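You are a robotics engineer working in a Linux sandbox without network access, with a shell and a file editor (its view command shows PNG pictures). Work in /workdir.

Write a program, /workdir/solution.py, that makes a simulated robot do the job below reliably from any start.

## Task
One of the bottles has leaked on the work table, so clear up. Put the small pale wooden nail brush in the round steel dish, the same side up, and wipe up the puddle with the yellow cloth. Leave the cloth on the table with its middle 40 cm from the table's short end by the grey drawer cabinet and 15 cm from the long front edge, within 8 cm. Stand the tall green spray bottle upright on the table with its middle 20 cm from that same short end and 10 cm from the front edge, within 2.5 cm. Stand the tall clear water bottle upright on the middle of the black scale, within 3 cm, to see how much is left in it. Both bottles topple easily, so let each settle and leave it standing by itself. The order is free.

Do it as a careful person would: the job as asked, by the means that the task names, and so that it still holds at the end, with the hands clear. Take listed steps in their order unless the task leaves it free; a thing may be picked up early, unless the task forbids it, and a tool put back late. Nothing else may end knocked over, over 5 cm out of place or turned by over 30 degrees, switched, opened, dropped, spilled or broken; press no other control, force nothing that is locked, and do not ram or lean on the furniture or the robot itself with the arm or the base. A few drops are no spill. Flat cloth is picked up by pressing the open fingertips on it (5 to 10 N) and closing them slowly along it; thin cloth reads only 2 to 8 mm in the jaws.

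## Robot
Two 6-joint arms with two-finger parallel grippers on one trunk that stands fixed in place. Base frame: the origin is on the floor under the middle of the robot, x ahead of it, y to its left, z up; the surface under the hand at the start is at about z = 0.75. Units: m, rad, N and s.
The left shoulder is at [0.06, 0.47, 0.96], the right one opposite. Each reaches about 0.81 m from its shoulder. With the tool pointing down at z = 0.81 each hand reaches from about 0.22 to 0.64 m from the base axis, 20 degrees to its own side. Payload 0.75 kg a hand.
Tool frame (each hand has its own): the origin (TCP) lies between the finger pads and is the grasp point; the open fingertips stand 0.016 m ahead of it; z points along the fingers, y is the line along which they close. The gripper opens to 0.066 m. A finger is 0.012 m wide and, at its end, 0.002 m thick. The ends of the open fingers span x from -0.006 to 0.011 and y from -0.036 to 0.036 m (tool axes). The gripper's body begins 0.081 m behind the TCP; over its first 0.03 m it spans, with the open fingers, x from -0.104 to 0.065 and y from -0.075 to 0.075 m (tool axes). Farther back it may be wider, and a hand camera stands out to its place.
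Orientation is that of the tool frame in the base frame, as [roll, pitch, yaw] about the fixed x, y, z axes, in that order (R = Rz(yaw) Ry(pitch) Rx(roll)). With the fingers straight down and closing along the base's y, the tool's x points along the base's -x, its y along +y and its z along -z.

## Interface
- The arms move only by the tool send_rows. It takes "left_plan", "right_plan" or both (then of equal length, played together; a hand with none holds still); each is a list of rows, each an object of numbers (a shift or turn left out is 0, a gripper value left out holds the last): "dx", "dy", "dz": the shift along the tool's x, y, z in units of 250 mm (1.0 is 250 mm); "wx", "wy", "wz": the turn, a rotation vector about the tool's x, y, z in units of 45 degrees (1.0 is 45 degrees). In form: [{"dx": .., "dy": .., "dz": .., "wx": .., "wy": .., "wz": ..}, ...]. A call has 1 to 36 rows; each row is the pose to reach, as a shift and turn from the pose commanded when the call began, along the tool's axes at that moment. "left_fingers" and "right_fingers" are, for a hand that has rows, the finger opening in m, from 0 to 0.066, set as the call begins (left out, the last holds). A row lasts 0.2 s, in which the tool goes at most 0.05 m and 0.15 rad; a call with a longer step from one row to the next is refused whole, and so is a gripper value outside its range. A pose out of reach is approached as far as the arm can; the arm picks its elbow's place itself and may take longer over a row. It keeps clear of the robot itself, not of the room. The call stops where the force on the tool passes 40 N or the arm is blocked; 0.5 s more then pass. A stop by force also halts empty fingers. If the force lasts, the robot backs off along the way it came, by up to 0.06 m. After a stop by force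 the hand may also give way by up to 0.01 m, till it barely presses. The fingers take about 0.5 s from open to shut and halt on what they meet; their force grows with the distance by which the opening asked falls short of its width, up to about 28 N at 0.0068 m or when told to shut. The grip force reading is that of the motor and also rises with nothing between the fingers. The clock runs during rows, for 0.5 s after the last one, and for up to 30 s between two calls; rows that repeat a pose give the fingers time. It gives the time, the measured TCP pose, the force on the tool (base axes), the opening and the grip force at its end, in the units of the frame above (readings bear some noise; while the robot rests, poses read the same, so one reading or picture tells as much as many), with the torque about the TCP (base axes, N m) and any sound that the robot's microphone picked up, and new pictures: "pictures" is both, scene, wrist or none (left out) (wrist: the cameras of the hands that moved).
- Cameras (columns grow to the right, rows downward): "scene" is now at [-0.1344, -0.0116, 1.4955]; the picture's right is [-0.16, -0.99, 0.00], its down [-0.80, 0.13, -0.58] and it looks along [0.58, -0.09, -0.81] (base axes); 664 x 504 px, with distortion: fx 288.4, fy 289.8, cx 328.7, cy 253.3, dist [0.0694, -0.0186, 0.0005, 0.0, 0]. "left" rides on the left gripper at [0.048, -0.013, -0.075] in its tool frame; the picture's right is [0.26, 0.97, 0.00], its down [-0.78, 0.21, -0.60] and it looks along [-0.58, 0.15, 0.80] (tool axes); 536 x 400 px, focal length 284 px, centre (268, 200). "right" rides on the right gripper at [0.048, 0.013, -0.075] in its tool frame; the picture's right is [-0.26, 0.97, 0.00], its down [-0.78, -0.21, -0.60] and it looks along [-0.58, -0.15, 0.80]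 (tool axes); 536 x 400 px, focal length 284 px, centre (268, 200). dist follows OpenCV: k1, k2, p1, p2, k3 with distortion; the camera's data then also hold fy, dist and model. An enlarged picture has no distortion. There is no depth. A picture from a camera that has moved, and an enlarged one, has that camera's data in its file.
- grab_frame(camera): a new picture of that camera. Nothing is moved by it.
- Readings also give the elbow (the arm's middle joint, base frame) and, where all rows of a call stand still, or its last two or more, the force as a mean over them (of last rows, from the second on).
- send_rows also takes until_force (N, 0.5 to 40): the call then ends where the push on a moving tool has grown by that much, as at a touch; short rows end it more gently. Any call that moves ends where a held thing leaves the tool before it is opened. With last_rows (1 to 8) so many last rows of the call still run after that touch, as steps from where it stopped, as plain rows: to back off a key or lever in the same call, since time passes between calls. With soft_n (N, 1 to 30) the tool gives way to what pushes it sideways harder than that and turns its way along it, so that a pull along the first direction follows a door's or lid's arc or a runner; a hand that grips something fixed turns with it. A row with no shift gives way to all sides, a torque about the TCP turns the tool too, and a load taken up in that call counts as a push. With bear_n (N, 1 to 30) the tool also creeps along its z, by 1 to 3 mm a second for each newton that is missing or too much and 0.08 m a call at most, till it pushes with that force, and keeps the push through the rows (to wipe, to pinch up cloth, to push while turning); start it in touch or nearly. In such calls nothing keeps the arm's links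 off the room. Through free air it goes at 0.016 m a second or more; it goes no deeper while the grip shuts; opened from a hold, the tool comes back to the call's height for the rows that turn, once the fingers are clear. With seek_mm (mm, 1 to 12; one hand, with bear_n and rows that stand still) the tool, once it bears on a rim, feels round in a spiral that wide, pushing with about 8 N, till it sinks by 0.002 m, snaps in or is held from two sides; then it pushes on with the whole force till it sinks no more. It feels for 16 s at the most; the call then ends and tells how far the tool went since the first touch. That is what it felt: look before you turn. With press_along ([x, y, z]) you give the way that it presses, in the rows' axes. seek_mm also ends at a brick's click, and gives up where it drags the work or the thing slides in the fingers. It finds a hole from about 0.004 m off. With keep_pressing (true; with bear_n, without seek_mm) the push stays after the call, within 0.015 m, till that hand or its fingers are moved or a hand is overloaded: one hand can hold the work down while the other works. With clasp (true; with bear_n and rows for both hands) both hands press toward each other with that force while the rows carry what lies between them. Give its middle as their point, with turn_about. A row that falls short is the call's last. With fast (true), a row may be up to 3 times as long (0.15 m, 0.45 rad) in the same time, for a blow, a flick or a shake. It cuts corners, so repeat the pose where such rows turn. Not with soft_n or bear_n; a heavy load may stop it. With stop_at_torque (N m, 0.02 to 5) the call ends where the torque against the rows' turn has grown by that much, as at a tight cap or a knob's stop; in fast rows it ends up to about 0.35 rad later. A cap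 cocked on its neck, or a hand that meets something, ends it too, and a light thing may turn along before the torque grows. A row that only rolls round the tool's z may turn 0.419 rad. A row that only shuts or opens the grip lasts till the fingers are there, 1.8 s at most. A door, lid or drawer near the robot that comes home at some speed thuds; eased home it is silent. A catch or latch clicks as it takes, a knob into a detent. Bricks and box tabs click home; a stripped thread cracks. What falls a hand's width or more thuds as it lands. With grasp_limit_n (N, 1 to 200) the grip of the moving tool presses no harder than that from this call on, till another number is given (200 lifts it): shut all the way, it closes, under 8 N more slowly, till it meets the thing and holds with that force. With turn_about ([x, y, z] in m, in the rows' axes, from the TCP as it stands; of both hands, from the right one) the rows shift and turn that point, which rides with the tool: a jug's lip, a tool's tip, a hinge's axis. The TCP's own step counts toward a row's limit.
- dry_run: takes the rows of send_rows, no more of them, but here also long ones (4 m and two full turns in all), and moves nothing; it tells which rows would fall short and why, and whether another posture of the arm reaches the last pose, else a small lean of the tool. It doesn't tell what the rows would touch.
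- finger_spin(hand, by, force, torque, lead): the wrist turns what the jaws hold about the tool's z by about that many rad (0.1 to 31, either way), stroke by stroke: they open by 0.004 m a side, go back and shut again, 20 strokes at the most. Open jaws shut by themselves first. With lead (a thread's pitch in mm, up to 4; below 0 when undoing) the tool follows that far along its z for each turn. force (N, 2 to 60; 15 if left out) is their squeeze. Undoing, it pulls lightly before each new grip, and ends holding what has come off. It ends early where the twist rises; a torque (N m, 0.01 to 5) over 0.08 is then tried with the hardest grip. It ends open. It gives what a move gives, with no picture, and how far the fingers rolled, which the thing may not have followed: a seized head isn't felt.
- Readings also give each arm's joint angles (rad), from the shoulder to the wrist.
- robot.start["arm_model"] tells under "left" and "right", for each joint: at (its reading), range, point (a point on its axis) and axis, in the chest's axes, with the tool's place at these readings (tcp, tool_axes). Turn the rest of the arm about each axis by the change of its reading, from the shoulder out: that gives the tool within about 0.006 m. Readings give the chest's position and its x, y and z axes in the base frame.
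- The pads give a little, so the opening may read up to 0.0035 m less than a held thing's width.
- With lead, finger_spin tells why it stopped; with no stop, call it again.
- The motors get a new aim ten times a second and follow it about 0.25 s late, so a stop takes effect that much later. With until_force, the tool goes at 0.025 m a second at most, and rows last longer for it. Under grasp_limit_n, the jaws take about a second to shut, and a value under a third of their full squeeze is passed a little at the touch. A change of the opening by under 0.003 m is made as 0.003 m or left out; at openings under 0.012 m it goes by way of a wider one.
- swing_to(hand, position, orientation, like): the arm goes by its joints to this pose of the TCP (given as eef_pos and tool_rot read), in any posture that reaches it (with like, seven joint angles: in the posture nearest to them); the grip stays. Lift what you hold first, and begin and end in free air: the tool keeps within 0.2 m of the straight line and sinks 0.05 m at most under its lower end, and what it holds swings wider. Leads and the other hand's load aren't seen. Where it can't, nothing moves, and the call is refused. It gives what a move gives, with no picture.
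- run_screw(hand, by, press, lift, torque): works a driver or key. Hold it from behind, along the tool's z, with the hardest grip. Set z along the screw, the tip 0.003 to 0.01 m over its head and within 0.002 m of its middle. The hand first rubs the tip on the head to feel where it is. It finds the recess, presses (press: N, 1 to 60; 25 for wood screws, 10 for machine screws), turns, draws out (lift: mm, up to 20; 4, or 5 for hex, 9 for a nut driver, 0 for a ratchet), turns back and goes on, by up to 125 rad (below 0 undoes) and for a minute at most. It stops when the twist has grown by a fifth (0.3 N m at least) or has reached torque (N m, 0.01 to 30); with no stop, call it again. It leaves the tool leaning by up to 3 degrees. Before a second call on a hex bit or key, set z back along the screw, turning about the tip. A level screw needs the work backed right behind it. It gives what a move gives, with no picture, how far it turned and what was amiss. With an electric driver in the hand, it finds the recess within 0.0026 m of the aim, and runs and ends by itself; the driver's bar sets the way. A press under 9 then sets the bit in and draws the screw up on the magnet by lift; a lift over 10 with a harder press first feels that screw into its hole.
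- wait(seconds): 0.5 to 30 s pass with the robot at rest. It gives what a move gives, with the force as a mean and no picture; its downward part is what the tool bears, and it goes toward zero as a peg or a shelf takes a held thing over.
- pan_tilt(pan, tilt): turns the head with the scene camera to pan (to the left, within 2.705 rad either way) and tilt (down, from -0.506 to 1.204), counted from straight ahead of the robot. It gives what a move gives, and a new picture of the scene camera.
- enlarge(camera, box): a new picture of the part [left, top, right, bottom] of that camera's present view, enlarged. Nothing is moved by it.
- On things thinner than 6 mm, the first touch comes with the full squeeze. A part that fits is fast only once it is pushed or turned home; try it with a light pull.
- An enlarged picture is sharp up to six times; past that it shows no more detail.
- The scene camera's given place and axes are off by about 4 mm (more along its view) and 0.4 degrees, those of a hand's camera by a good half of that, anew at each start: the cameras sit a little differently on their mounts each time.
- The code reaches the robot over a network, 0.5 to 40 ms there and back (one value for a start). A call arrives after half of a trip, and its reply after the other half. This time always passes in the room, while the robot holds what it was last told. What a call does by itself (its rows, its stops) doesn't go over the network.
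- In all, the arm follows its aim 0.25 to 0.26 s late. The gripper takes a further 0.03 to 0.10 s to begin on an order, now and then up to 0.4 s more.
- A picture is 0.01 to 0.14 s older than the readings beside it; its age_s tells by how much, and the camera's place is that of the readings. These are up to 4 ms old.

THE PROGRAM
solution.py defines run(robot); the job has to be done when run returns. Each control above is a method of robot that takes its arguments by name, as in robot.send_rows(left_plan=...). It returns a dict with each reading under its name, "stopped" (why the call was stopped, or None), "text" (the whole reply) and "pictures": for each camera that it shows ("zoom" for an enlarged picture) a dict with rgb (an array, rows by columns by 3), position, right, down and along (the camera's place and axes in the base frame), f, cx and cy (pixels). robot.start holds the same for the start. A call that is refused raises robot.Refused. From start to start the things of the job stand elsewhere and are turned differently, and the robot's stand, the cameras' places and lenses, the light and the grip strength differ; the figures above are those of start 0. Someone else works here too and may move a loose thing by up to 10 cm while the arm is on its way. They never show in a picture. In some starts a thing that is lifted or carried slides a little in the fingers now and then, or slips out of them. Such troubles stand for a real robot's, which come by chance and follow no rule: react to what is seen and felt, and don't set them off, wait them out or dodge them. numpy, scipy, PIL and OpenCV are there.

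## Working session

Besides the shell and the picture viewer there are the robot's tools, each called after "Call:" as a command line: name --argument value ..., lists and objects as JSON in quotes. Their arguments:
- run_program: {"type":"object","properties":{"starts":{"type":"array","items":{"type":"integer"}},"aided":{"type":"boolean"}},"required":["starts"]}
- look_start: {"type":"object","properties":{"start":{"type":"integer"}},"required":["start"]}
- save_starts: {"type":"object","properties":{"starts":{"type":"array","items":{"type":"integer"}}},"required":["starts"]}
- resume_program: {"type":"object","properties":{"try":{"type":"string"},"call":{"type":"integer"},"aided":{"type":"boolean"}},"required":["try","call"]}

Start 0 reads:
time_s: 0.0
left_eef_pos: [0.3589, 0.2152, 1.0096]
left_tool_rot: [3.133, -0.008, -3.142]
left_ft_force: [0.5, 0.1, -0.8]
left_ft_torque: [-0.03, -0.03, 0.01]
left_finger_gap: 0.0661
left_gripper_force: 0.1
left_joint angles: [0.707, 0.129, 0.0, 1.578, 0.0, 1.447, 0.705]
left_elbow: [0.134, 0.4073, 1.25]
right_eef_pos: [0.3382, -0.1045, 1.0106]
right_tool_rot: [-3.131, -0.007, -3.141]
right_ft_force: [-0.9, 0.1, 0.9]
right_ft_torque: [0.03, 0.02, 0.0]
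right_finger_gap: 0.0661
right_gripper_force: 0.1
right_joint angles: [0.92, 0.363, 0.0, 1.237, 0.0, 1.553, 0.92]
right_elbow: [0.1579, -0.341, 1.2189]
chest position: [0.0, -0.0001, 0.96]
chest axes: [[1.0, 0.0, 0.0], [0.0, 1.0, 0.0], [0.0, 0.0, 1.0]]
head pan, tilt: [-0.159, 0.948]
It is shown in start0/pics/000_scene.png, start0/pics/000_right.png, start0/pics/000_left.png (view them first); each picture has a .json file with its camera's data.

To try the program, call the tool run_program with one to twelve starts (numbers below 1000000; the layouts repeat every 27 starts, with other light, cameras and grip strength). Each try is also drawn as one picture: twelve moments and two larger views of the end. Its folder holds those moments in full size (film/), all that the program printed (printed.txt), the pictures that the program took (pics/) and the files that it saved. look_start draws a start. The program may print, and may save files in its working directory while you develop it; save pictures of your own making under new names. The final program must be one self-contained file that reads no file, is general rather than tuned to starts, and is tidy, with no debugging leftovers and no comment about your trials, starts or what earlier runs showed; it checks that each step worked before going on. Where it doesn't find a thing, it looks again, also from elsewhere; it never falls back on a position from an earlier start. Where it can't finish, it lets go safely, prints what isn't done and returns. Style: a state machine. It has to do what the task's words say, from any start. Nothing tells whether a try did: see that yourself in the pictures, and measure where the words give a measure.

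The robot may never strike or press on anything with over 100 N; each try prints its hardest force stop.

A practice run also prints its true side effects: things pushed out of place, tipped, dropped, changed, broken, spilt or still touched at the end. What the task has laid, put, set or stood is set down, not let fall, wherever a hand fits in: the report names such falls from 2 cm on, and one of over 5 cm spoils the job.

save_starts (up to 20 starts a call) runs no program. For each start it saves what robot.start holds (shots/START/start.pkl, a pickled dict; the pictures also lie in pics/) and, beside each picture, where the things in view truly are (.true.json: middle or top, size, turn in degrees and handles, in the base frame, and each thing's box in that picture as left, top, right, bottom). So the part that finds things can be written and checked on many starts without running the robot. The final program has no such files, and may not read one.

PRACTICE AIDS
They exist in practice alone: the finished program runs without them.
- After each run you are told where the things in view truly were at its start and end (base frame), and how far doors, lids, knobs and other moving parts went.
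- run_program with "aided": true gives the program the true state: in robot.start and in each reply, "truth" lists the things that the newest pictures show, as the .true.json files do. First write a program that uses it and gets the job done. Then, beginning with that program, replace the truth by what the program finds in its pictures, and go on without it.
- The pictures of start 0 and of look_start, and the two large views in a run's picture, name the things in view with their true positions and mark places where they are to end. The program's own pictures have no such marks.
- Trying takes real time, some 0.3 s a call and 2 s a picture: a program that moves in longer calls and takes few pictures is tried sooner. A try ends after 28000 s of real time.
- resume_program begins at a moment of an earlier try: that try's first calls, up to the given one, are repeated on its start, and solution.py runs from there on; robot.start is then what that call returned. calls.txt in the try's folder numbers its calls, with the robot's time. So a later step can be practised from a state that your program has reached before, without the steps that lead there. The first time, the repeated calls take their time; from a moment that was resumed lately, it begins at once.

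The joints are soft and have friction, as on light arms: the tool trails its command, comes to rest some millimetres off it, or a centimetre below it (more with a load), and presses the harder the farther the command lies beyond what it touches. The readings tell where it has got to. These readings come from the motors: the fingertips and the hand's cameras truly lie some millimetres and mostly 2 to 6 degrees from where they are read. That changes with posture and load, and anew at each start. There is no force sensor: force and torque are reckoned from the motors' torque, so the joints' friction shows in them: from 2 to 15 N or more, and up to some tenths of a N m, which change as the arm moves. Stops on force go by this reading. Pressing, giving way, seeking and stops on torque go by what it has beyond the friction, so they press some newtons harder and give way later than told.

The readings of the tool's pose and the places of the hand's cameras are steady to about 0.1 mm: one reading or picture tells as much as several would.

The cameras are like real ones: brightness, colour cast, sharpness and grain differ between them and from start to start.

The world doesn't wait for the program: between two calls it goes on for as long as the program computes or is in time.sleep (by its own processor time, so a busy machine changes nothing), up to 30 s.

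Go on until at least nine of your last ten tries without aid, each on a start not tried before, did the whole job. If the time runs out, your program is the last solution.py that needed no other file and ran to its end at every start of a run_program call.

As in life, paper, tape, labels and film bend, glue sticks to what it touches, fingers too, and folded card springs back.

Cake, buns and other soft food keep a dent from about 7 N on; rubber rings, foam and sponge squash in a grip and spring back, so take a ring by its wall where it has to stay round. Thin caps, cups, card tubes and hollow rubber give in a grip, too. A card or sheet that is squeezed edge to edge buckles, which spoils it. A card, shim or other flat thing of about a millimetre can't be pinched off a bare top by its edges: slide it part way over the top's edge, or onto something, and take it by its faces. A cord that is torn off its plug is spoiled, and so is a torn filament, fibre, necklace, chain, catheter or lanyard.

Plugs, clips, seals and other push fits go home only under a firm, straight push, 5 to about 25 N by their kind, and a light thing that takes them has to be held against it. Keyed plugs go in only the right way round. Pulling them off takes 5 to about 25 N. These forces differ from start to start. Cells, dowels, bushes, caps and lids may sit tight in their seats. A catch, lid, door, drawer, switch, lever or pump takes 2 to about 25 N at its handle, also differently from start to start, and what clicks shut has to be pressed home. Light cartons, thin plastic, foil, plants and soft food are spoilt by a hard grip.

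```bash
cd /workdir; ls -laR . | head -50; cat start0/pics/*.json; nproc; free -g; python3 -c "import numpy, scipy, cv2, PIL; print(numpy.__version__, scipy.__version__, cv2.__version__, PIL.__version__)"; python3 --version; pip list 2>/dev/null
```

```text
.:
total 16
drwxr-xr-x  4 agent agent 4096 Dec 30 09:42 .
drwxr-xr-x 22 root  root  4096 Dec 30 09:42 ..
drwxr-xr-x  2 agent agent 4096 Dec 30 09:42 pics
drwxr-xr-x  3 agent agent 4096 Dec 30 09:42 start0

./pics:
total 8
drwxr-xr-x 2 agent agent 4096 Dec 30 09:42 .
drwxr-xr-x 4 agent agent 4096 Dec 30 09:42 ..

./start0:
total 12
drwxr-xr-x 3 agent agent 4096 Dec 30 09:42 .
drwxr-xr-x 4 agent agent 4096 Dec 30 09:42 ..
drwxr-xr-x 2 agent agent 4096 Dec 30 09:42 pics

./start0/pics:
total 1208
drwxr-xr-x 2 agent agent   4096 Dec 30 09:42 .
drwxr-xr-x 3 agent agent   4096 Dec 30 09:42 ..
-rw-r--r-- 1 agent agent    196 Jan  1  1970 000_left.json
-rw-r--r-- 1 agent agent 338840 Jan  1  1970 000_left.png
-rw-r--r-- 1 agent agent    200 Jan  1  1970 000_right.json
-rw-r--r-- 1 agent agent 338388 Jan  1  1970 000_right.png
-rw-r--r-- 1 agent agent    275 Jan  1  1970 000_scene.json
-rw-r--r-- 1 agent agent 534276 Jan  1  1970 000_scene.png
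{"position": [0.3134, 0.2023, 1.0846], "right": [-0.2546, 0.9669, 0.0107], "down": [0.7811, 0.1992, 0.5917], "along": [0.57, 0.1591, -0.8061], "f": 283.7, "cx": 268.0, "cy": 200.0, "age_s": 0.045}{"position": [0.2912, -0.0901, 1.0862], "right": [0.2569, 0.9664, -0.011], "down": [0.7803, -0.2006, 0.5923], "along": [0.5702, -0.1608, -0.8056], "f": 283.7, "cx": 268.0, "cy": 200.0, "age_s": 0.041}{"position": [-0.1344, -0.0116, 1.4955], "right": [-0.1577, -0.9875, 0.0], "down": [-0.8021, 0.1281, -0.5832], "along": [0.5759, -0.092, -0.8123], "f": 288.4, "cx": 328.7, "cy": 253.3, "fy": 289.8, "dist": [0.0694, -0.0186, 0.0005, 0.0, 0], "model": "radial", "age_s": 0.034}2
               total        used        free      shared  buff/cache   available
Mem:               3           0           3           0           0           3
Swap:              0           0           0
2.3.5 1.16.1 4.12.0 12.3.0
Python 3.13.15
```

View /workdir/start0/pics/000_scene.png

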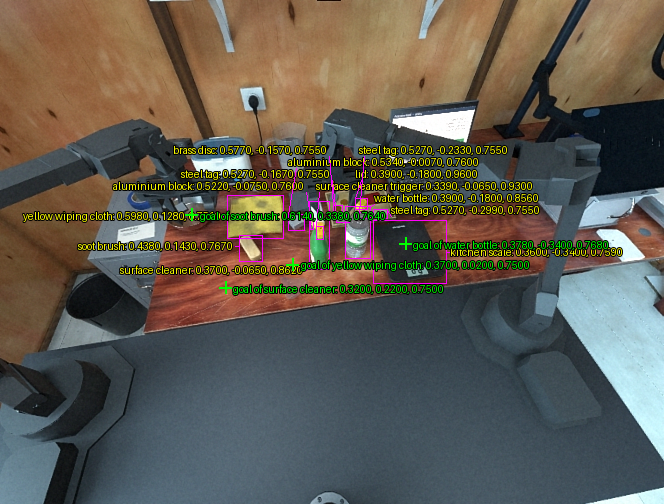

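View /workdir/start0/pics/000_right.png

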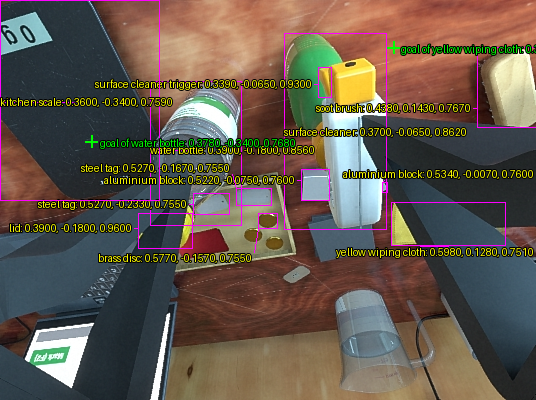

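View /workdir/start0/pics/000_left.png

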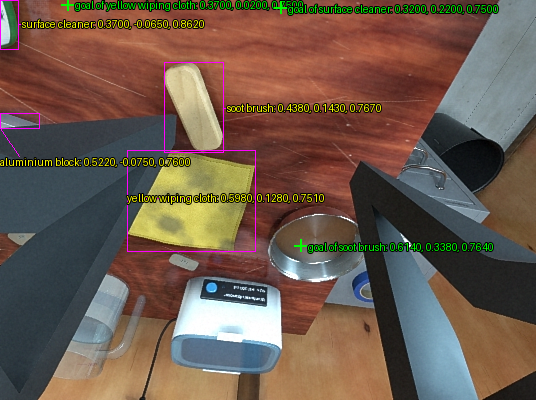

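Call:
save_starts --starts '[0,1,2,3,4,5,6,7,8,9,10,11,12,13,14,15,16,17,18,19]'

```text
shots/0: start.pkl, pics/000_scene.true.json, pics/000_right.true.json, pics/000_left.true.json
shots/1: start.pkl, pics/000_scene.true.json, pics/000_right.true.json, pics/000_left.true.json
shots/2: start.pkl, pics/000_scene.true.json, pics/000_right.true.json, pics/000_left.true.json
shots/3: start.pkl, pics/000_scene.true.json, pics/000_right.true.json, pics/000_left.true.json
shots/4: start.pkl, pics/000_scene.true.json, pics/000_right.true.json, pics/000_left.true.json
shots/5: start.pkl, pics/000_scene.true.json, pics/000_right.true.json, pics/000_left.true.json
shots/6: start.pkl, pics/000_scene.true.json, pics/000_right.true.json, pics/000_left.true.json
shots/7: start.pkl, pics/000_scene.true.json, pics/000_right.true.json, pics/000_left.true.json
shots/8: start.pkl, pics/000_scene.true.json, pics/000_right.true.json, pics/000_left.true.json
shots/9: start.pkl, pics/000_scene.true.json, pics/000_right.true.json, pics/000_left.true.json
shots/10: start.pkl, pics/000_scene.true.json, pics/000_right.true.json, pics/000_left.true.json
shots/11: start.pkl, pics/000_scene.true.json, pics/000_right.true.json, pics/000_left.true.json
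shots/12: start.pkl, pics/000_scene.true.json, pics/000_right.true.json, pics/000_left.true.json
shots/13: start.pkl, pics/000_scene.true.json, pics/000_right.true.json, pics/000_left.true.json
shots/14: start.pkl, pics/000_scene.true.json, pics/000_right.true.json, pics/000_left.true.json
shots/15: start.pkl, pics/000_scene.true.json, pics/000_right.true.json, pics/000_left.true.json
shots/16: start.pkl, pics/000_scene.true.json, pics/000_right.true.json, pics/000_left.true.json
shots/17: start.pkl, pics/000_scene.true.json, pics/000_right.true.json, pics/000_left.true.json
shots/18: start.pkl, pics/000_scene.true.json, pics/000_right.true.json, pics/000_left.true.json
shots/19: start.pkl, pics/000_scene.true.json, pics/000_right.true.json, pics/000_left.true.json
```

Call:
look_start --start 1

```text
time_s: 0.0
left_eef_pos: [0.4192, 0.3506, 1.026]
left_tool_rot: [3.14, -0.011, 3.142]
left_ft_force: [0.7, -0.1, 0.1]
left_ft_torque: [-0.02, -0.04, 0.05]
left_finger_gap: 0.066
left_gripper_force: 0.1
left_joint angles: [0.319, 0.075, 0.0, 1.592, 0.002, 1.485, 0.319]
left_elbow: [0.138, 0.444, 1.2551]
right_eef_pos: [0.28, -0.0756, 1.0549]
right_tool_rot: [-3.129, -0.007, 3.141]
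right_ft_force: [-0.7, 0.6, 0.7]
right_ft_torque: [-0.02, 0.02, 0.02]
right_finger_gap: 0.066
right_gripper_force: 0.0
right_joint angles: [1.061, 0.339, 0.0, 1.126, 0.002, 1.691, 1.061]
right_elbow: [0.1359, -0.3339, 1.2231]
chest position: [-0.0, 0.0, 0.96]
chest axes: [[1.0, -0.0002, 0.0], [0.0002, 1.0, 0.0], [0.0, 0.0, 1.0]]
head pan, tilt: [-0.01, 0.845]
pictures: runs/002_start1/pics/000_scene.png, runs/002_start1/pics/000_right.png, runs/002_start1/pics/000_left.png
```

```bash
cd /workdir; ls shots/0 shots/0/pics runs runs/*; cat shots/0/pics/000_scene.true.json; echo; python3 -c "
import pickle
d=pickle.load(open('shots/0/start.pkl','rb'))
for k,v in d.items():
    if k=='pictures':
        for c,p in v.items():
            print(c,{a:(b if a!='rgb' else b.shape) for a,b in p.items()})
    else: print(k,':',v)
"
```

```text
runs:
002_start1

runs/002_start1:
pics

shots/0:
pics
start.pkl

shots/0/pics:
000_left.json
000_left.png
000_left.true.json
000_right.json
000_right.png
000_right.true.json
000_scene.json
000_scene.png
000_scene.true.json
{"time_s": 0.0, "things": [{"name": "soot brush", "centre": [0.438, 0.143, 0.767], "size": [0.095, 0.036, 0.034], "yaw": 25.0, "tilt": 0, "foot_top_z": [0.75, 0.784], "box": [239, 235, 262, 261]}, {"name": "dish", "top": [0.614, 0.338, 0.764], "size": [0.094, 0.094], "yaw": 39.0}, {"name": "yellow wiping cloth", "centre": [0.598, 0.128, 0.751], "corners": [[0.687, 0.214, 0.751], [0.509, 0.221, 0.751], [0.504, 0.044, 0.752], [0.681, 0.037, 0.751]], "top_z": 0.752, "own_corners": [[0.509, 0.221, 0.751], [0.504, 0.044, 0.752], [0.681, 0.037, 0.751], [0.687, 0.214, 0.751]], "lies_open": 1.0, "box": [227, 195, 283, 238]}, {"name": "work table front strip", "top": [0.35, -0.14, 0.75], "size": [1.08, 0.22], "yaw": -90.0}, {"name":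 "surface cleaner", "centre": [0.37, -0.065, 0.862], "size": [0.099, 0.052, 0.225], "yaw": 0.0, "tilt": 0, "foot_top_z": [0.75, 0.975], "box": [309, 201, 329, 269]}, {"name": "water bottle", "centre": [0.39, -0.18, 0.856], "size": [0.064, 0.064, 0.213], "yaw": -90.0, "tilt": 0, "foot_top_z": [0.75, 0.963], "box": [345, 206, 370, 258]}, {"name": "kitchen scale pan", "top": [0.378, -0.34, 0.768], "size": [0.146, 0.14], "yaw": -90.0}, {"name": "surface cleaner trigger", "centre": [0.339, -0.065, 0.93], "handles": [[0.332, -0.065, 0.925]], "moves": "turns", "axis": [0.0, -1.0, 0.0], "pivot": [0.343, -0.065, 0.953], "now": -0.0, "shut_open": [0.0, 20.0], "box": [316, 226, 323, 239]}, {"name": "lid", "centre": [0.39, -0.18, 0.96], "size": [0.032, 0.032, 0.013], "yaw": -90.0, "tilt": 0, "foot_top_z": [0.953, 0.966], "box": [355, 198, 367, 209]}, {"name": "aluminium block", "centre": [0.522, -0.075, 0.76], "size": [0.04, 0.04, 0.02], "yaw": -101.0, "tilt": 0, "foot_top_z": [0.75, 0.77], "box": [310, 215, 313, 229]}, {"name": "steel tag", "centre": [0.527, -0.167, 0.755], "size": [0.05, 0.029, 0.002], "yaw": -99.0, "tilt": 0, "foot_top_z": [0.754, 0.756], "box": [336, 215, 349, 222]}, {"name": "aluminium block", "centre": [0.534, -0.007, 0.76], "size": [0.04, 0.04, 0.02], "yaw": -63.0, "tilt": 0, "foot_top_z": [0.75, 0.77], "box": [288, 214, 304, 230]}, {"name": "steel tag", "centre": [0.527, -0.233, 0.755], "size": [0.05, 0.029, 0.002], "yaw": -84.0, "tilt": 0, "foot_top_z": [0.754, 0.756], "box": [359, 212, 369, 218]}, {"name": "kitchen scale", "centre": [0.36, -0.34, 0.759], "size": [0.17, 0.22, 0.018], "yaw": -90.0, "tilt": 0, "foot_top_z": [0.75, 0.768], "box": [373, 220, 446, 283]}, {"name": "brass disc", "centre": [0.577, -0.157, 0.755], "size": [0.03, 0.03, 0.003], "yaw":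 -90.0, "tilt": 0, "foot_top_z": [0.754, 0.757], "box": [333, 205, 342, 212]}, {"name": "steel tag", "centre": [0.527, -0.299, 0.755], "size": [0.05, 0.029, 0.002], "yaw": -73.0, "tilt": 0, "foot_top_z": [0.754, 0.756], "box": [373, 209, 387, 218]}]}
stopped : None
text : time_s: 0.0
left_eef_pos: [0.3589, 0.2152, 1.0096]
left_tool_rot: [3.133, -0.008, -3.142]
left_ft_force: [0.5, 0.1, -0.8]
left_ft_torque: [-0.03, -0.03, 0.01]
left_finger_gap: 0.0661
left_gripper_force: 0.1
left_joint angles: [0.707, 0.129, 0.0, 1.578, 0.0, 1.447, 0.705]
left_elbow: [0.134, 0.4073, 1.25]
right_eef_pos: [0.3382, -0.1045, 1.0106]
right_tool_rot: [-3.131, -0.007, -3.141]
right_ft_force: [-0.9, 0.1, 0.9]
right_ft_torque: [0.03, 0.02, 0.0]
right_finger_gap: 0.0661
right_gripper_force: 0.1
right_joint angles: [0.92, 0.363, 0.0, 1.237, 0.0, 1.553, 0.92]
right_elbow: [0.1579, -0.341, 1.2189]
chest position: [0.0, -0.0001, 0.96]
chest axes: [[1.0, 0.0, 0.0], [0.0, 1.0, 0.0], [0.0, 0.0, 1.0]]
head pan, tilt: [-0.159, 0.948]
time_s : 0.0
left_eef_pos : [0.3589, 0.2152, 1.0096]
left_tool_rot : [3.133, -0.008, -3.142]
left_ft_force : [0.5, 0.1, -0.8]
left_ft_torque : [-0.03, -0.03, 0.01]
left_finger_gap : 0.0661
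left_gripper_force : 0.1
left_joint angles : [0.707, 0.129, 0.0, 1.578, 0.0, 1.447, 0.705]
left_elbow : [0.134, 0.4073, 1.25]
right_eef_pos : [0.3382, -0.1045, 1.0106]
right_tool_rot : [-3.131, -0.007, -3.141]
right_ft_force : [-0.9, 0.1, 0.9]
right_ft_torque : [0.03, 0.02, 0.0]
right_finger_gap : 0.0661
right_gripper_force : 0.1
right_joint angles : [0.92, 0.363, 0.0, 1.237, 0.0, 1.553, 0.92]
right_elbow : [0.1579, -0.341, 1.2189]
chest position : [0.0, -0.0001, 0.96]
chest axes : [[1.0, 0.0, 0.0], [0.0, 1.0, 0.0], [0.0, 0.0, 1.0]]
head pan, tilt : [-0.159, 0.948]
scene {'position': array([-0.1344, -0.0116,  1.4955]), 'right': array([-0.1577, -0.9875,  0.    ]), 'down': array([-0.8021,  0.1281, -0.5832]), 'along': array([ 0.5759, -0.092 , -0.8123]), 'f': 288.4, 'cx': 328.7, 'cy': 253.3, 'fy': 289.8, 'dist': array([ 0.0694, -0.0186,  0.0005,  0.    ,  0.    ]), 'model': 'radial', 'age_s': 0.034, 'rgb': (504, 664, 3)}
right {'position': array([ 0.2912, -0.0901,  1.0862]), 'right': array([ 0.2569,  0.9664, -0.011 ]), 'down': array([ 0.7803, -0.2006,  0.5923]), 'along': array([ 0.5702, -0.1608, -0.8056]), 'f': 283.7, 'cx': 268.0, 'cy': 200.0, 'age_s': 0.041, 'rgb': (400, 536, 3)}
left {'position': array([0.3134, 0.2023, 1.0846]), 'right': array([-0.2546,  0.9669,  0.0107]), 'down': array([0.7811, 0.1992, 0.5917]), 'along': array([ 0.57  ,  0.1591, -0.8061]), 'f': 283.7, 'cx': 268.0, 'cy': 200.0, 'age_s': 0.045, 'rgb': (400, 536, 3)}
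arm_model : {'left': {'at': [0.70633, 0.12933, 0.0, 1.57708, -0.00035, 1.44705, 0.70511], 'range': [[-3.05433, 3.05433], [-1.81514, 1.22173], [0.0, 0.0], [0.03491, 3.10669], [-3.05433, 3.05433], [-1.8326, 2.19911], [-3.05433, 3.05433]], 'point': [[0.06, 0.47, -0.048], [0.06, 0.47, 0.0], [0.06, 0.47, 0.0], [0.1343, 0.4066, 0.2898], [0.2851, 0.2779, 0.2628], [0.3605, 0.2136, 0.2493], [0.3596, 0.2145, 0.1445]], 'axis': [[0.0, 0.0, -1.0], [0.6491, 0.7607, 0.0], [0.0, 0.0, 0.0], [0.6491, 0.7607, 0.0], [-0.7538, 0.6431, 0.1351], [0.6491, 0.7607, 0.0004], [0.0087, -0.008, 0.9999]], 'slides': [False, False, False, False, False, False, False], 'tcp': [0.3588, 0.2152, 0.0496], 'tool_axes': [[-1.0, 0.0004, 0.0079], [0.0005, 1.0, 0.008], [-0.0079, 0.008, -0.9999]]}, 'right': {'at': [0.92031, 0.36268, 0.0, 1.23796, 0.00052, 1.55387, 0.91961], 'range': [[-3.05433, 3.05433], [-1.81514, 1.22173], [0.0, 0.0], [0.03491, 3.10669], [-3.05433, 3.05433], [-1.8326, 2.19911], [-3.05433, 3.05433]], 'point': [[0.06, -0.47, -0.0481], [0.06, -0.47, 0.0], [0.06, -0.47, 0.0], [0.1582, -0.341, 0.2594], [0.2792, -0.1819, 0.2534], [0.3398, -0.1024, 0.2504], [0.3389, -0.1034, 0.1457]], 'axis': [[0.0, 0.0, 1.0], [-0.7958, 0.6056, 0.0], [0.0, 0.0, 0.0], [-0.7958, 0.6056, 0.0], [0.6054, 0.7954, -0.0297], [-0.7957, 0.6056, 0.0006], [-0.0082, -0.0098, -0.9999]], 'slides': [False, False, False, False, False, False, False], 'tcp': [0.3382, -0.1043, 0.0507], 'tool_axes': [[-1.0, 0.0002, 0.0074], [0.0002, 1.0, -0.0098], [-0.0074, -0.0098, -0.9999]]}}
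```

View /workdir/runs/002_start1/pics/000_scene.png

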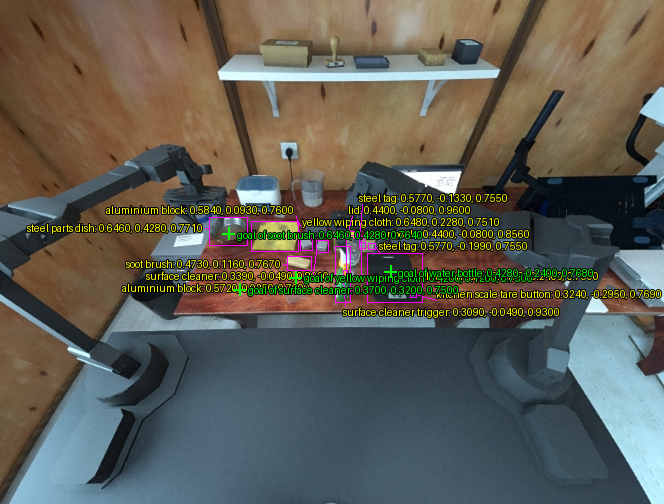

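Call:
save_starts --starts '[20,21,22,23,24,25,26,27,28,29,30,31,32,33,34,35,36,37,38,39]'

```text
shots/20: start.pkl, pics/000_scene.true.json, pics/000_right.true.json, pics/000_left.true.json
shots/21: start.pkl, pics/000_scene.true.json, pics/000_right.true.json, pics/000_left.true.json
shots/22: start.pkl, pics/000_scene.true.json, pics/000_right.true.json, pics/000_left.true.json
shots/23: start.pkl, pics/000_scene.true.json, pics/000_right.true.json, pics/000_left.true.json
shots/24: start.pkl, pics/000_scene.true.json, pics/000_right.true.json, pics/000_left.true.json
shots/25: start.pkl, pics/000_scene.true.json, pics/000_right.true.json, pics/000_left.true.json
shots/26: start.pkl, pics/000_scene.true.json, pics/000_right.true.json, pics/000_left.true.json
shots/27: start.pkl, pics/000_scene.true.json, pics/000_right.true.json, pics/000_left.true.json
shots/28: start.pkl, pics/000_scene.true.json, pics/000_right.true.json, pics/000_left.true.json
shots/29: start.pkl, pics/000_scene.true.json, pics/000_right.true.json, pics/000_left.true.json
shots/30: start.pkl, pics/000_scene.true.json, pics/000_right.true.json, pics/000_left.true.json
shots/31: start.pkl, pics/000_scene.true.json, pics/000_right.true.json, pics/000_left.true.json
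shots/32: start.pkl, pics/000_scene.true.json, pics/000_right.true.json, pics/000_left.true.json
shots/33: start.pkl, pics/000_scene.true.json, pics/000_right.true.json, pics/000_left.true.json
shots/34: start.pkl, pics/000_scene.true.json, pics/000_right.true.json, pics/000_left.true.json
shots/35: start.pkl, pics/000_scene.true.json, pics/000_right.true.json, pics/000_left.true.json
shots/36: start.pkl, pics/000_scene.true.json, pics/000_right.true.json, pics/000_left.true.json
shots/37: start.pkl, pics/000_scene.true.json, pics/000_right.true.json, pics/000_left.true.json
shots/38: start.pkl, pics/000_scene.true.json, pics/000_right.true.json, pics/000_left.true.json
shots/39: start.pkl, pics/000_scene.true.json, pics/000_right.true.json, pics/000_left.true.json
```

```bash
cd /workdir; mkdir -p tools; cat > tools/tab.py <<'E'
import json,glob,pickle,sys
for s in range(40):
    T={}
    for c in ['scene','left','right']:
        for t in json.load(open(f'shots/{s}/pics/000_{c}.true.json'))['things']:
            T.setdefault(t['name'],t)
    d=pickle.load(open(f'shots/{s}/start.pkl','rb'))
    def f(n):
        t=T.get(n)
        if not t: return '-'
        p=t.get('centre',t.get('top'))
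        return '%.3f %.3f %4d'%(p[0],p[1],t.get('yaw',0))
    print(s,'|tab',f('work table front strip'),'|br',f('soot brush'),'|dish',f('dish'),'|cl',f('yellow wiping cloth'),'|sp',f('surface cleaner'),'|wb',f('water bottle'),'|pan',f('kitchen scale pan'))
names=set()
for fn in glob.glob('shots/*/pics/*.true.json'):
    for t in json.load(open(fn))['things']: names.add(t['name'])
print(names)
E
python3 tools/tab.py
```

```text
0 |tab 0.350 -0.140  -90 |br 0.438 0.143   25 |dish 0.614 0.338   39 |cl 0.598 0.128    0 |sp 0.370 -0.065    0 |wb 0.390 -0.180  -90 |pan 0.378 -0.340  -90
1 |tab - |br 0.473 0.116   73 |dish 0.646 0.428   74 |cl 0.648 0.228    0 |sp 0.339 -0.049    0 |wb 0.440 -0.080  -90 |pan 0.428 -0.240  -90
2 |tab 0.400 -0.090  -90 |br 0.442 0.144   45 |dish 0.613 0.396   34 |cl 0.648 0.178    0 |sp 0.440 -0.058    0 |wb 0.440 -0.130  -90 |pan 0.428 -0.290  -90
3 |tab 0.350 -0.140  -90 |br 0.425 0.109   48 |dish 0.640 0.318    3 |cl 0.598 0.128    0 |sp 0.281 -0.148    0 |wb 0.390 -0.180  -90 |pan 0.378 -0.340  -90
4 |tab 0.350 -0.090  -90 |br 0.310 0.183 -151 |dish 0.499 0.377 -155 |cl 0.598 0.178    0 |sp 0.419 -0.051    0 |wb 0.390 -0.130  -90 |pan 0.378 -0.290  -90
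5 |tab 0.400 -0.040  -90 |br 0.450 0.133  112 |dish 0.553 0.432  142 |cl 0.648 0.228    0 |sp 0.331 0.010    0 |wb 0.440 -0.080  -90 |pan 0.428 -0.240  -90
6 |tab 0.350 -0.040  -90 |br 0.300 0.287 -143 |dish 0.507 0.452  -76 |cl 0.598 0.228    0 |sp 0.428 0.091    0 |wb 0.390 -0.080  -90 |pan 0.378 -0.240  -90
7 |tab 0.350 -0.090  -90 |br 0.346 0.210   86 |dish 0.568 0.386  -79 |cl 0.598 0.178    0 |sp 0.402 0.033    0 |wb 0.390 -0.130  -90 |pan 0.378 -0.290  -90
8 |tab - |br 0.282 0.138   33 |dish 0.552 0.336  139 |cl 0.598 0.128    0 |sp 0.289 -0.129    0 |wb 0.390 -0.180  -90 |pan 0.378 -0.340  -90
9 |tab 0.350 -0.090  -90 |br 0.355 0.178  147 |dish 0.544 0.390   68 |cl 0.598 0.178    0 |sp 0.341 -0.020    0 |wb 0.390 -0.130  -90 |pan 0.378 -0.290  -90
10 |tab 0.400 -0.090  -90 |br 0.418 0.231   43 |dish 0.671 0.377 -144 |cl 0.648 0.178    0 |sp 0.357 -0.030    0 |wb 0.440 -0.130  -90 |pan 0.428 -0.290  -90
11 |tab 0.350 -0.090  -90 |br 0.343 0.275 -169 |dish 0.483 0.389  -93 |cl 0.598 0.178    0 |sp 0.342 -0.028    0 |wb 0.390 -0.130  -90 |pan 0.378 -0.290  -90
12 |tab 0.350 -0.090  -90 |br 0.445 0.260  169 |dish 0.422 0.407 -179 |cl 0.598 0.178    0 |sp 0.414 -0.045    0 |wb 0.390 -0.130  -90 |pan 0.378 -0.290  -90
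13 |tab 0.400 -0.040  -90 |br 0.493 0.151  132 |dish 0.545 0.401  -89 |cl 0.648 0.228    0 |sp 0.481 0.041    0 |wb 0.440 -0.080  -90 |pan 0.428 -0.240  -90
14 |tab 0.400 -0.040  -90 |br 0.462 0.277 -154 |dish 0.629 0.429   59 |cl 0.648 0.228    0 |sp 0.421 0.011    0 |wb 0.440 -0.080  -90 |pan 0.428 -0.240  -90
15 |tab 0.400 -0.090  -90 |br 0.414 0.188   39 |dish 0.625 0.382 -121 |cl 0.648 0.178    0 |sp 0.435 -0.046    0 |wb 0.440 -0.130  -90 |pan 0.428 -0.290  -90
16 |tab 0.350 -0.140  -90 |br 0.445 0.137  104 |dish 0.480 0.310 -100 |cl 0.598 0.128    0 |sp 0.286 -0.139    0 |wb 0.390 -0.180  -90 |pan 0.378 -0.340  -90
17 |tab 0.300 -0.090  -90 |br 0.289 0.212  165 |dish 0.508 0.397 -150 |cl 0.548 0.178    0 |sp 0.369 0.018    0 |wb 0.340 -0.130  -90 |pan 0.328 -0.290  -90
18 |tab 0.350 -0.090  -90 |br 0.396 0.210 -160 |dish 0.500 0.388  -46 |cl 0.598 0.178    0 |sp 0.406 0.113    0 |wb 0.390 -0.130  -90 |pan 0.378 -0.290  -90
19 |tab 0.300 -0.040  -90 |br 0.290 0.292  -74 |dish 0.444 0.451  163 |cl 0.548 0.228    0 |sp 0.322 0.012    0 |wb 0.340 -0.080  -90 |pan 0.328 -0.240  -90
20 |tab 0.350 -0.040  -90 |br 0.292 0.228  172 |dish 0.590 0.443  -44 |cl 0.598 0.228    0 |sp 0.414 0.057    0 |wb 0.390 -0.080  -90 |pan 0.378 -0.240  -90
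21 |tab 0.350 -0.140  -90 |br 0.385 0.022  -87 |dish 0.560 0.330   -6 |cl 0.598 0.128    0 |sp 0.429 -0.101    0 |wb 0.390 -0.180  -90 |pan 0.378 -0.340  -90
22 |tab 0.300 -0.090  -90 |br 0.299 0.185  116 |dish 0.532 0.394 -154 |cl 0.548 0.178    0 |sp 0.381 0.091    0 |wb 0.340 -0.130  -90 |pan 0.328 -0.290  -90
23 |tab 0.400 -0.090  -90 |br 0.428 0.252  -12 |dish 0.669 0.410   98 |cl 0.648 0.178    0 |sp 0.494 0.084    0 |wb 0.440 -0.130  -90 |pan 0.428 -0.290  -90
24 |tab 0.400 -0.090  -90 |br 0.520 0.074   99 |dish 0.696 0.408   11 |cl 0.648 0.178    0 |sp 0.419 -0.057    0 |wb 0.440 -0.130  -90 |pan 0.428 -0.290  -90
25 |tab 0.350 -0.090  -90 |br 0.357 0.288  175 |dish 0.578 0.386  -65 |cl 0.598 0.178    0 |sp 0.419 -0.013    0 |wb 0.390 -0.130  -90 |pan 0.378 -0.290  -90
26 |tab 0.350 -0.040  -90 |br 0.383 0.302  -18 |dish 0.486 0.460   95 |cl 0.598 0.228    0 |sp 0.419 0.084    0 |wb 0.390 -0.080  -90 |pan 0.378 -0.240  -90
27 |tab 0.350 -0.140  -90 |br 0.438 0.143   25 |dish 0.614 0.338   39 |cl 0.598 0.128    0 |sp 0.370 -0.065    0 |wb 0.390 -0.180  -90 |pan 0.378 -0.340  -90
28 |tab - |br 0.473 0.116   73 |dish 0.646 0.428   74 |cl 0.648 0.228    0 |sp 0.339 -0.049    0 |wb 0.440 -0.080  -90 |pan 0.428 -0.240  -90
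29 |tab 0.400 -0.090  -90 |br 0.442 0.144   45 |dish 0.613 0.396   34 |cl 0.648 0.178    0 |sp 0.440 -0.058    0 |wb 0.440 -0.130  -90 |pan 0.428 -0.290  -90
30 |tab 0.350 -0.140  -90 |br 0.425 0.109   48 |dish 0.640 0.318    3 |cl 0.598 0.128    0 |sp 0.280 -0.148    0 |wb 0.390 -0.180  -90 |pan 0.378 -0.340  -90
31 |tab 0.350 -0.090  -90 |br 0.310 0.183 -151 |dish 0.499 0.377 -155 |cl 0.598 0.178    0 |sp 0.420 -0.051    0 |wb 0.390 -0.130  -90 |pan 0.378 -0.290  -90
32 |tab 0.400 -0.040  -90 |br 0.450 0.133  112 |dish 0.553 0.432  142 |cl 0.648 0.228    0 |sp 0.331 0.010    0 |wb 0.440 -0.080  -90 |pan 0.428 -0.240  -90
33 |tab 0.350 -0.040  -90 |br 0.300 0.287 -143 |dish 0.507 0.452  -76 |cl 0.598 0.228    0 |sp 0.428 0.091    0 |wb 0.390 -0.080  -90 |pan 0.378 -0.240  -90
34 |tab 0.350 -0.090  -90 |br 0.346 0.210   86 |dish 0.568 0.386  -79 |cl 0.598 0.178    0 |sp 0.402 0.033    0 |wb 0.390 -0.130  -90 |pan 0.378 -0.290  -90
35 |tab 0.350 -0.140  -90 |br 0.282 0.138   33 |dish 0.552 0.336  139 |cl 0.598 0.128    0 |sp 0.289 -0.129    0 |wb 0.390 -0.180  -90 |pan 0.378 -0.340  -90
36 |tab 0.350 -0.090  -90 |br 0.355 0.178  147 |dish 0.544 0.390   68 |cl 0.598 0.178    0 |sp 0.340 -0.020    0 |wb 0.390 -0.132  -90 |pan 0.378 -0.290  -90
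37 |tab 0.400 -0.090  -90 |br 0.418 0.231   43 |dish 0.671 0.377 -144 |cl 0.648 0.178    0 |sp 0.357 -0.030    0 |wb 0.440 -0.130  -90 |pan 0.428 -0.290  -90
38 |tab 0.350 -0.090  -90 |br 0.343 0.275 -169 |dish 0.483 0.389  -93 |cl 0.598 0.178    0 |sp 0.341 -0.030    0 |wb 0.390 -0.130  -90 |pan 0.378 -0.290  -90
39 |tab 0.350 -0.090  -90 |br 0.445 0.260  170 |dish 0.422 0.407 -179 |cl 0.598 0.178    0 |sp 0.415 -0.045    0 |wb 0.390 -0.130  -90 |pan 0.378 -0.290  -90
{'kitchen scale tare button', 'work table front strip', 'aluminium block', 'lid', 'kitchen scale pan', 'kitchen scale', 'brass disc', 'water bottle', 'dish', 'tray of blanks', 'slate coaster', 'surface cleaner trigger', 'steel tag', 'steel parts dish', 'soot brush', 'yellow wiping cloth', 'surface cleaner'}
```

```bash
cd /workdir; cat > tools/mont.py <<'E'
import sys,cv2,numpy as np
def mont(ims,cols,scale=1.0):
    h=max(i.shape[0] for i in ims); w=max(i.shape[1] for i in ims)
    rows=(len(ims)+cols-1)//cols
    M=np.zeros((rows*h,cols*w,3),np.uint8)
    for k,i in enumerate(ims):
        if i.ndim==2: i=np.dstack([i]*3)
        M[(k//cols)*h:(k//cols)*h+i.shape[0],(k%cols)*w:(k%cols)*w+i.shape[1]]=i
    if scale!=1: M=cv2.resize(M,None,fx=scale,fy=scale,interpolation=cv2.INTER_AREA if scale<1 else cv2.INTER_CUBIC)
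    return M
if __name__=='__main__':
    out=sys.argv[1]; cols=int(sys.argv[2]); sc=float(sys.argv[3])
    cv2.imwrite(out,mont([cv2.imread(f) for f in sys.argv[4:]],cols,sc))
E
mkdir -p v; python3 tools/mont.py v/a.png 2 1 shots/{0,3,5,6}/pics/000_scene.png; python3 tools/mont.py v/b.png 3 1 shots/{0,3,5,6,8,17}/pics/000_right.png
python3 - <<'E'
import json
for s in [0,1,5,12]:
  seen=set()
  for c in ['scene','left','right']:
    for t in json.load(open(f'shots/{s}/pics/000_{c}.true.json'))['things']:
        if t['name'] in('tray of blanks','slate coaster','steel parts dish','kitchen scale tare button','aluminium block') :
            k=(t['name'],tuple(t['centre']))
            if k in seen: continue
            seen.add(k); print(s,t)
E
```

```text
0 {'name': 'aluminium block', 'centre': [0.522, -0.075, 0.76], 'size': [0.04, 0.04, 0.02], 'yaw': -101.0, 'tilt': 0, 'foot_top_z': [0.75, 0.77], 'box': [310, 215, 313, 229]}
0 {'name': 'aluminium block', 'centre': [0.534, -0.007, 0.76], 'size': [0.04, 0.04, 0.02], 'yaw': -63.0, 'tilt': 0, 'foot_top_z': [0.75, 0.77], 'box': [288, 214, 304, 230]}
1 {'name': 'steel parts dish', 'centre': [0.646, 0.428, 0.771], 'size': [0.15, 0.146, 0.042], 'yaw': 74.0, 'tilt': 0, 'foot_top_z': [0.75, 0.792], 'box': [209, 217, 247, 245]}
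1 {'name': 'kitchen scale tare button', 'centre': [0.324, -0.295, 0.769], 'handles': [[0.324, -0.295, 0.771]], 'moves': 'slides', 'axis': [0.0, 0.0, -1.0], 'now': -0.0, 'shut_open': [0.0, 0.002], 'box': [410, 293, 416, 297]}
1 {'name': 'aluminium block', 'centre': [0.584, 0.093, 0.76], 'size': [0.04, 0.04, 0.02], 'yaw': -63.0, 'tilt': 0, 'foot_top_z': [0.75, 0.77], 'box': [300, 238, 312, 250]}
1 {'name': 'aluminium block', 'centre': [0.572, 0.025, 0.76], 'size': [0.04, 0.04, 0.02], 'yaw': -101.0, 'tilt': 0, 'foot_top_z': [0.75, 0.77], 'box': [316, 240, 328, 252]}
5 {'name': 'kitchen scale tare button', 'centre': [0.324, -0.295, 0.769], 'handles': [[0.324, -0.295, 0.771]], 'moves': 'slides', 'axis': [0.0, 0.0, -1.0], 'now': -0.0, 'shut_open': [0.0, 0.002], 'box': [421, 289, 427, 295]}
5 {'name': 'aluminium block', 'centre': [0.572, 0.025, 0.76], 'size': [0.04, 0.04, 0.02], 'yaw': -101.0, 'tilt': 0, 'foot_top_z': [0.75, 0.77], 'box': [303, 226, 318, 239]}
12 {'name': 'steel parts dish', 'centre': [0.422, 0.407, 0.771], 'size': [0.15, 0.146, 0.042], 'yaw': -179.0, 'tilt': 0, 'foot_top_z': [0.75, 0.792], 'box': [101, 245, 166, 296]}
12 {'name': 'aluminium block', 'centre': [0.522, -0.025, 0.76], 'size': [0.04, 0.04, 0.02], 'yaw': -101.0, 'tilt': 0, 'foot_top_z': [0.75, 0.77], 'box': [291, 221, 301, 236]}
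12 {'name': 'kitchen scale tare button', 'centre': [0.274, -0.345, 0.769], 'handles': [[0.274, -0.345, 0.771]], 'moves': 'slides', 'axis': [0.0, 0.0, -1.0], 'now': -0.0, 'shut_open': [0.0, 0.002], 'box': [424, 280, 431, 286]}
12 {'name': 'aluminium block', 'centre': [0.534, 0.043, 0.76], 'size': [0.04, 0.04, 0.02], 'yaw': -63.0, 'tilt': 0, 'foot_top_z': [0.75, 0.77], 'box': [266, 220, 284, 237]}
```

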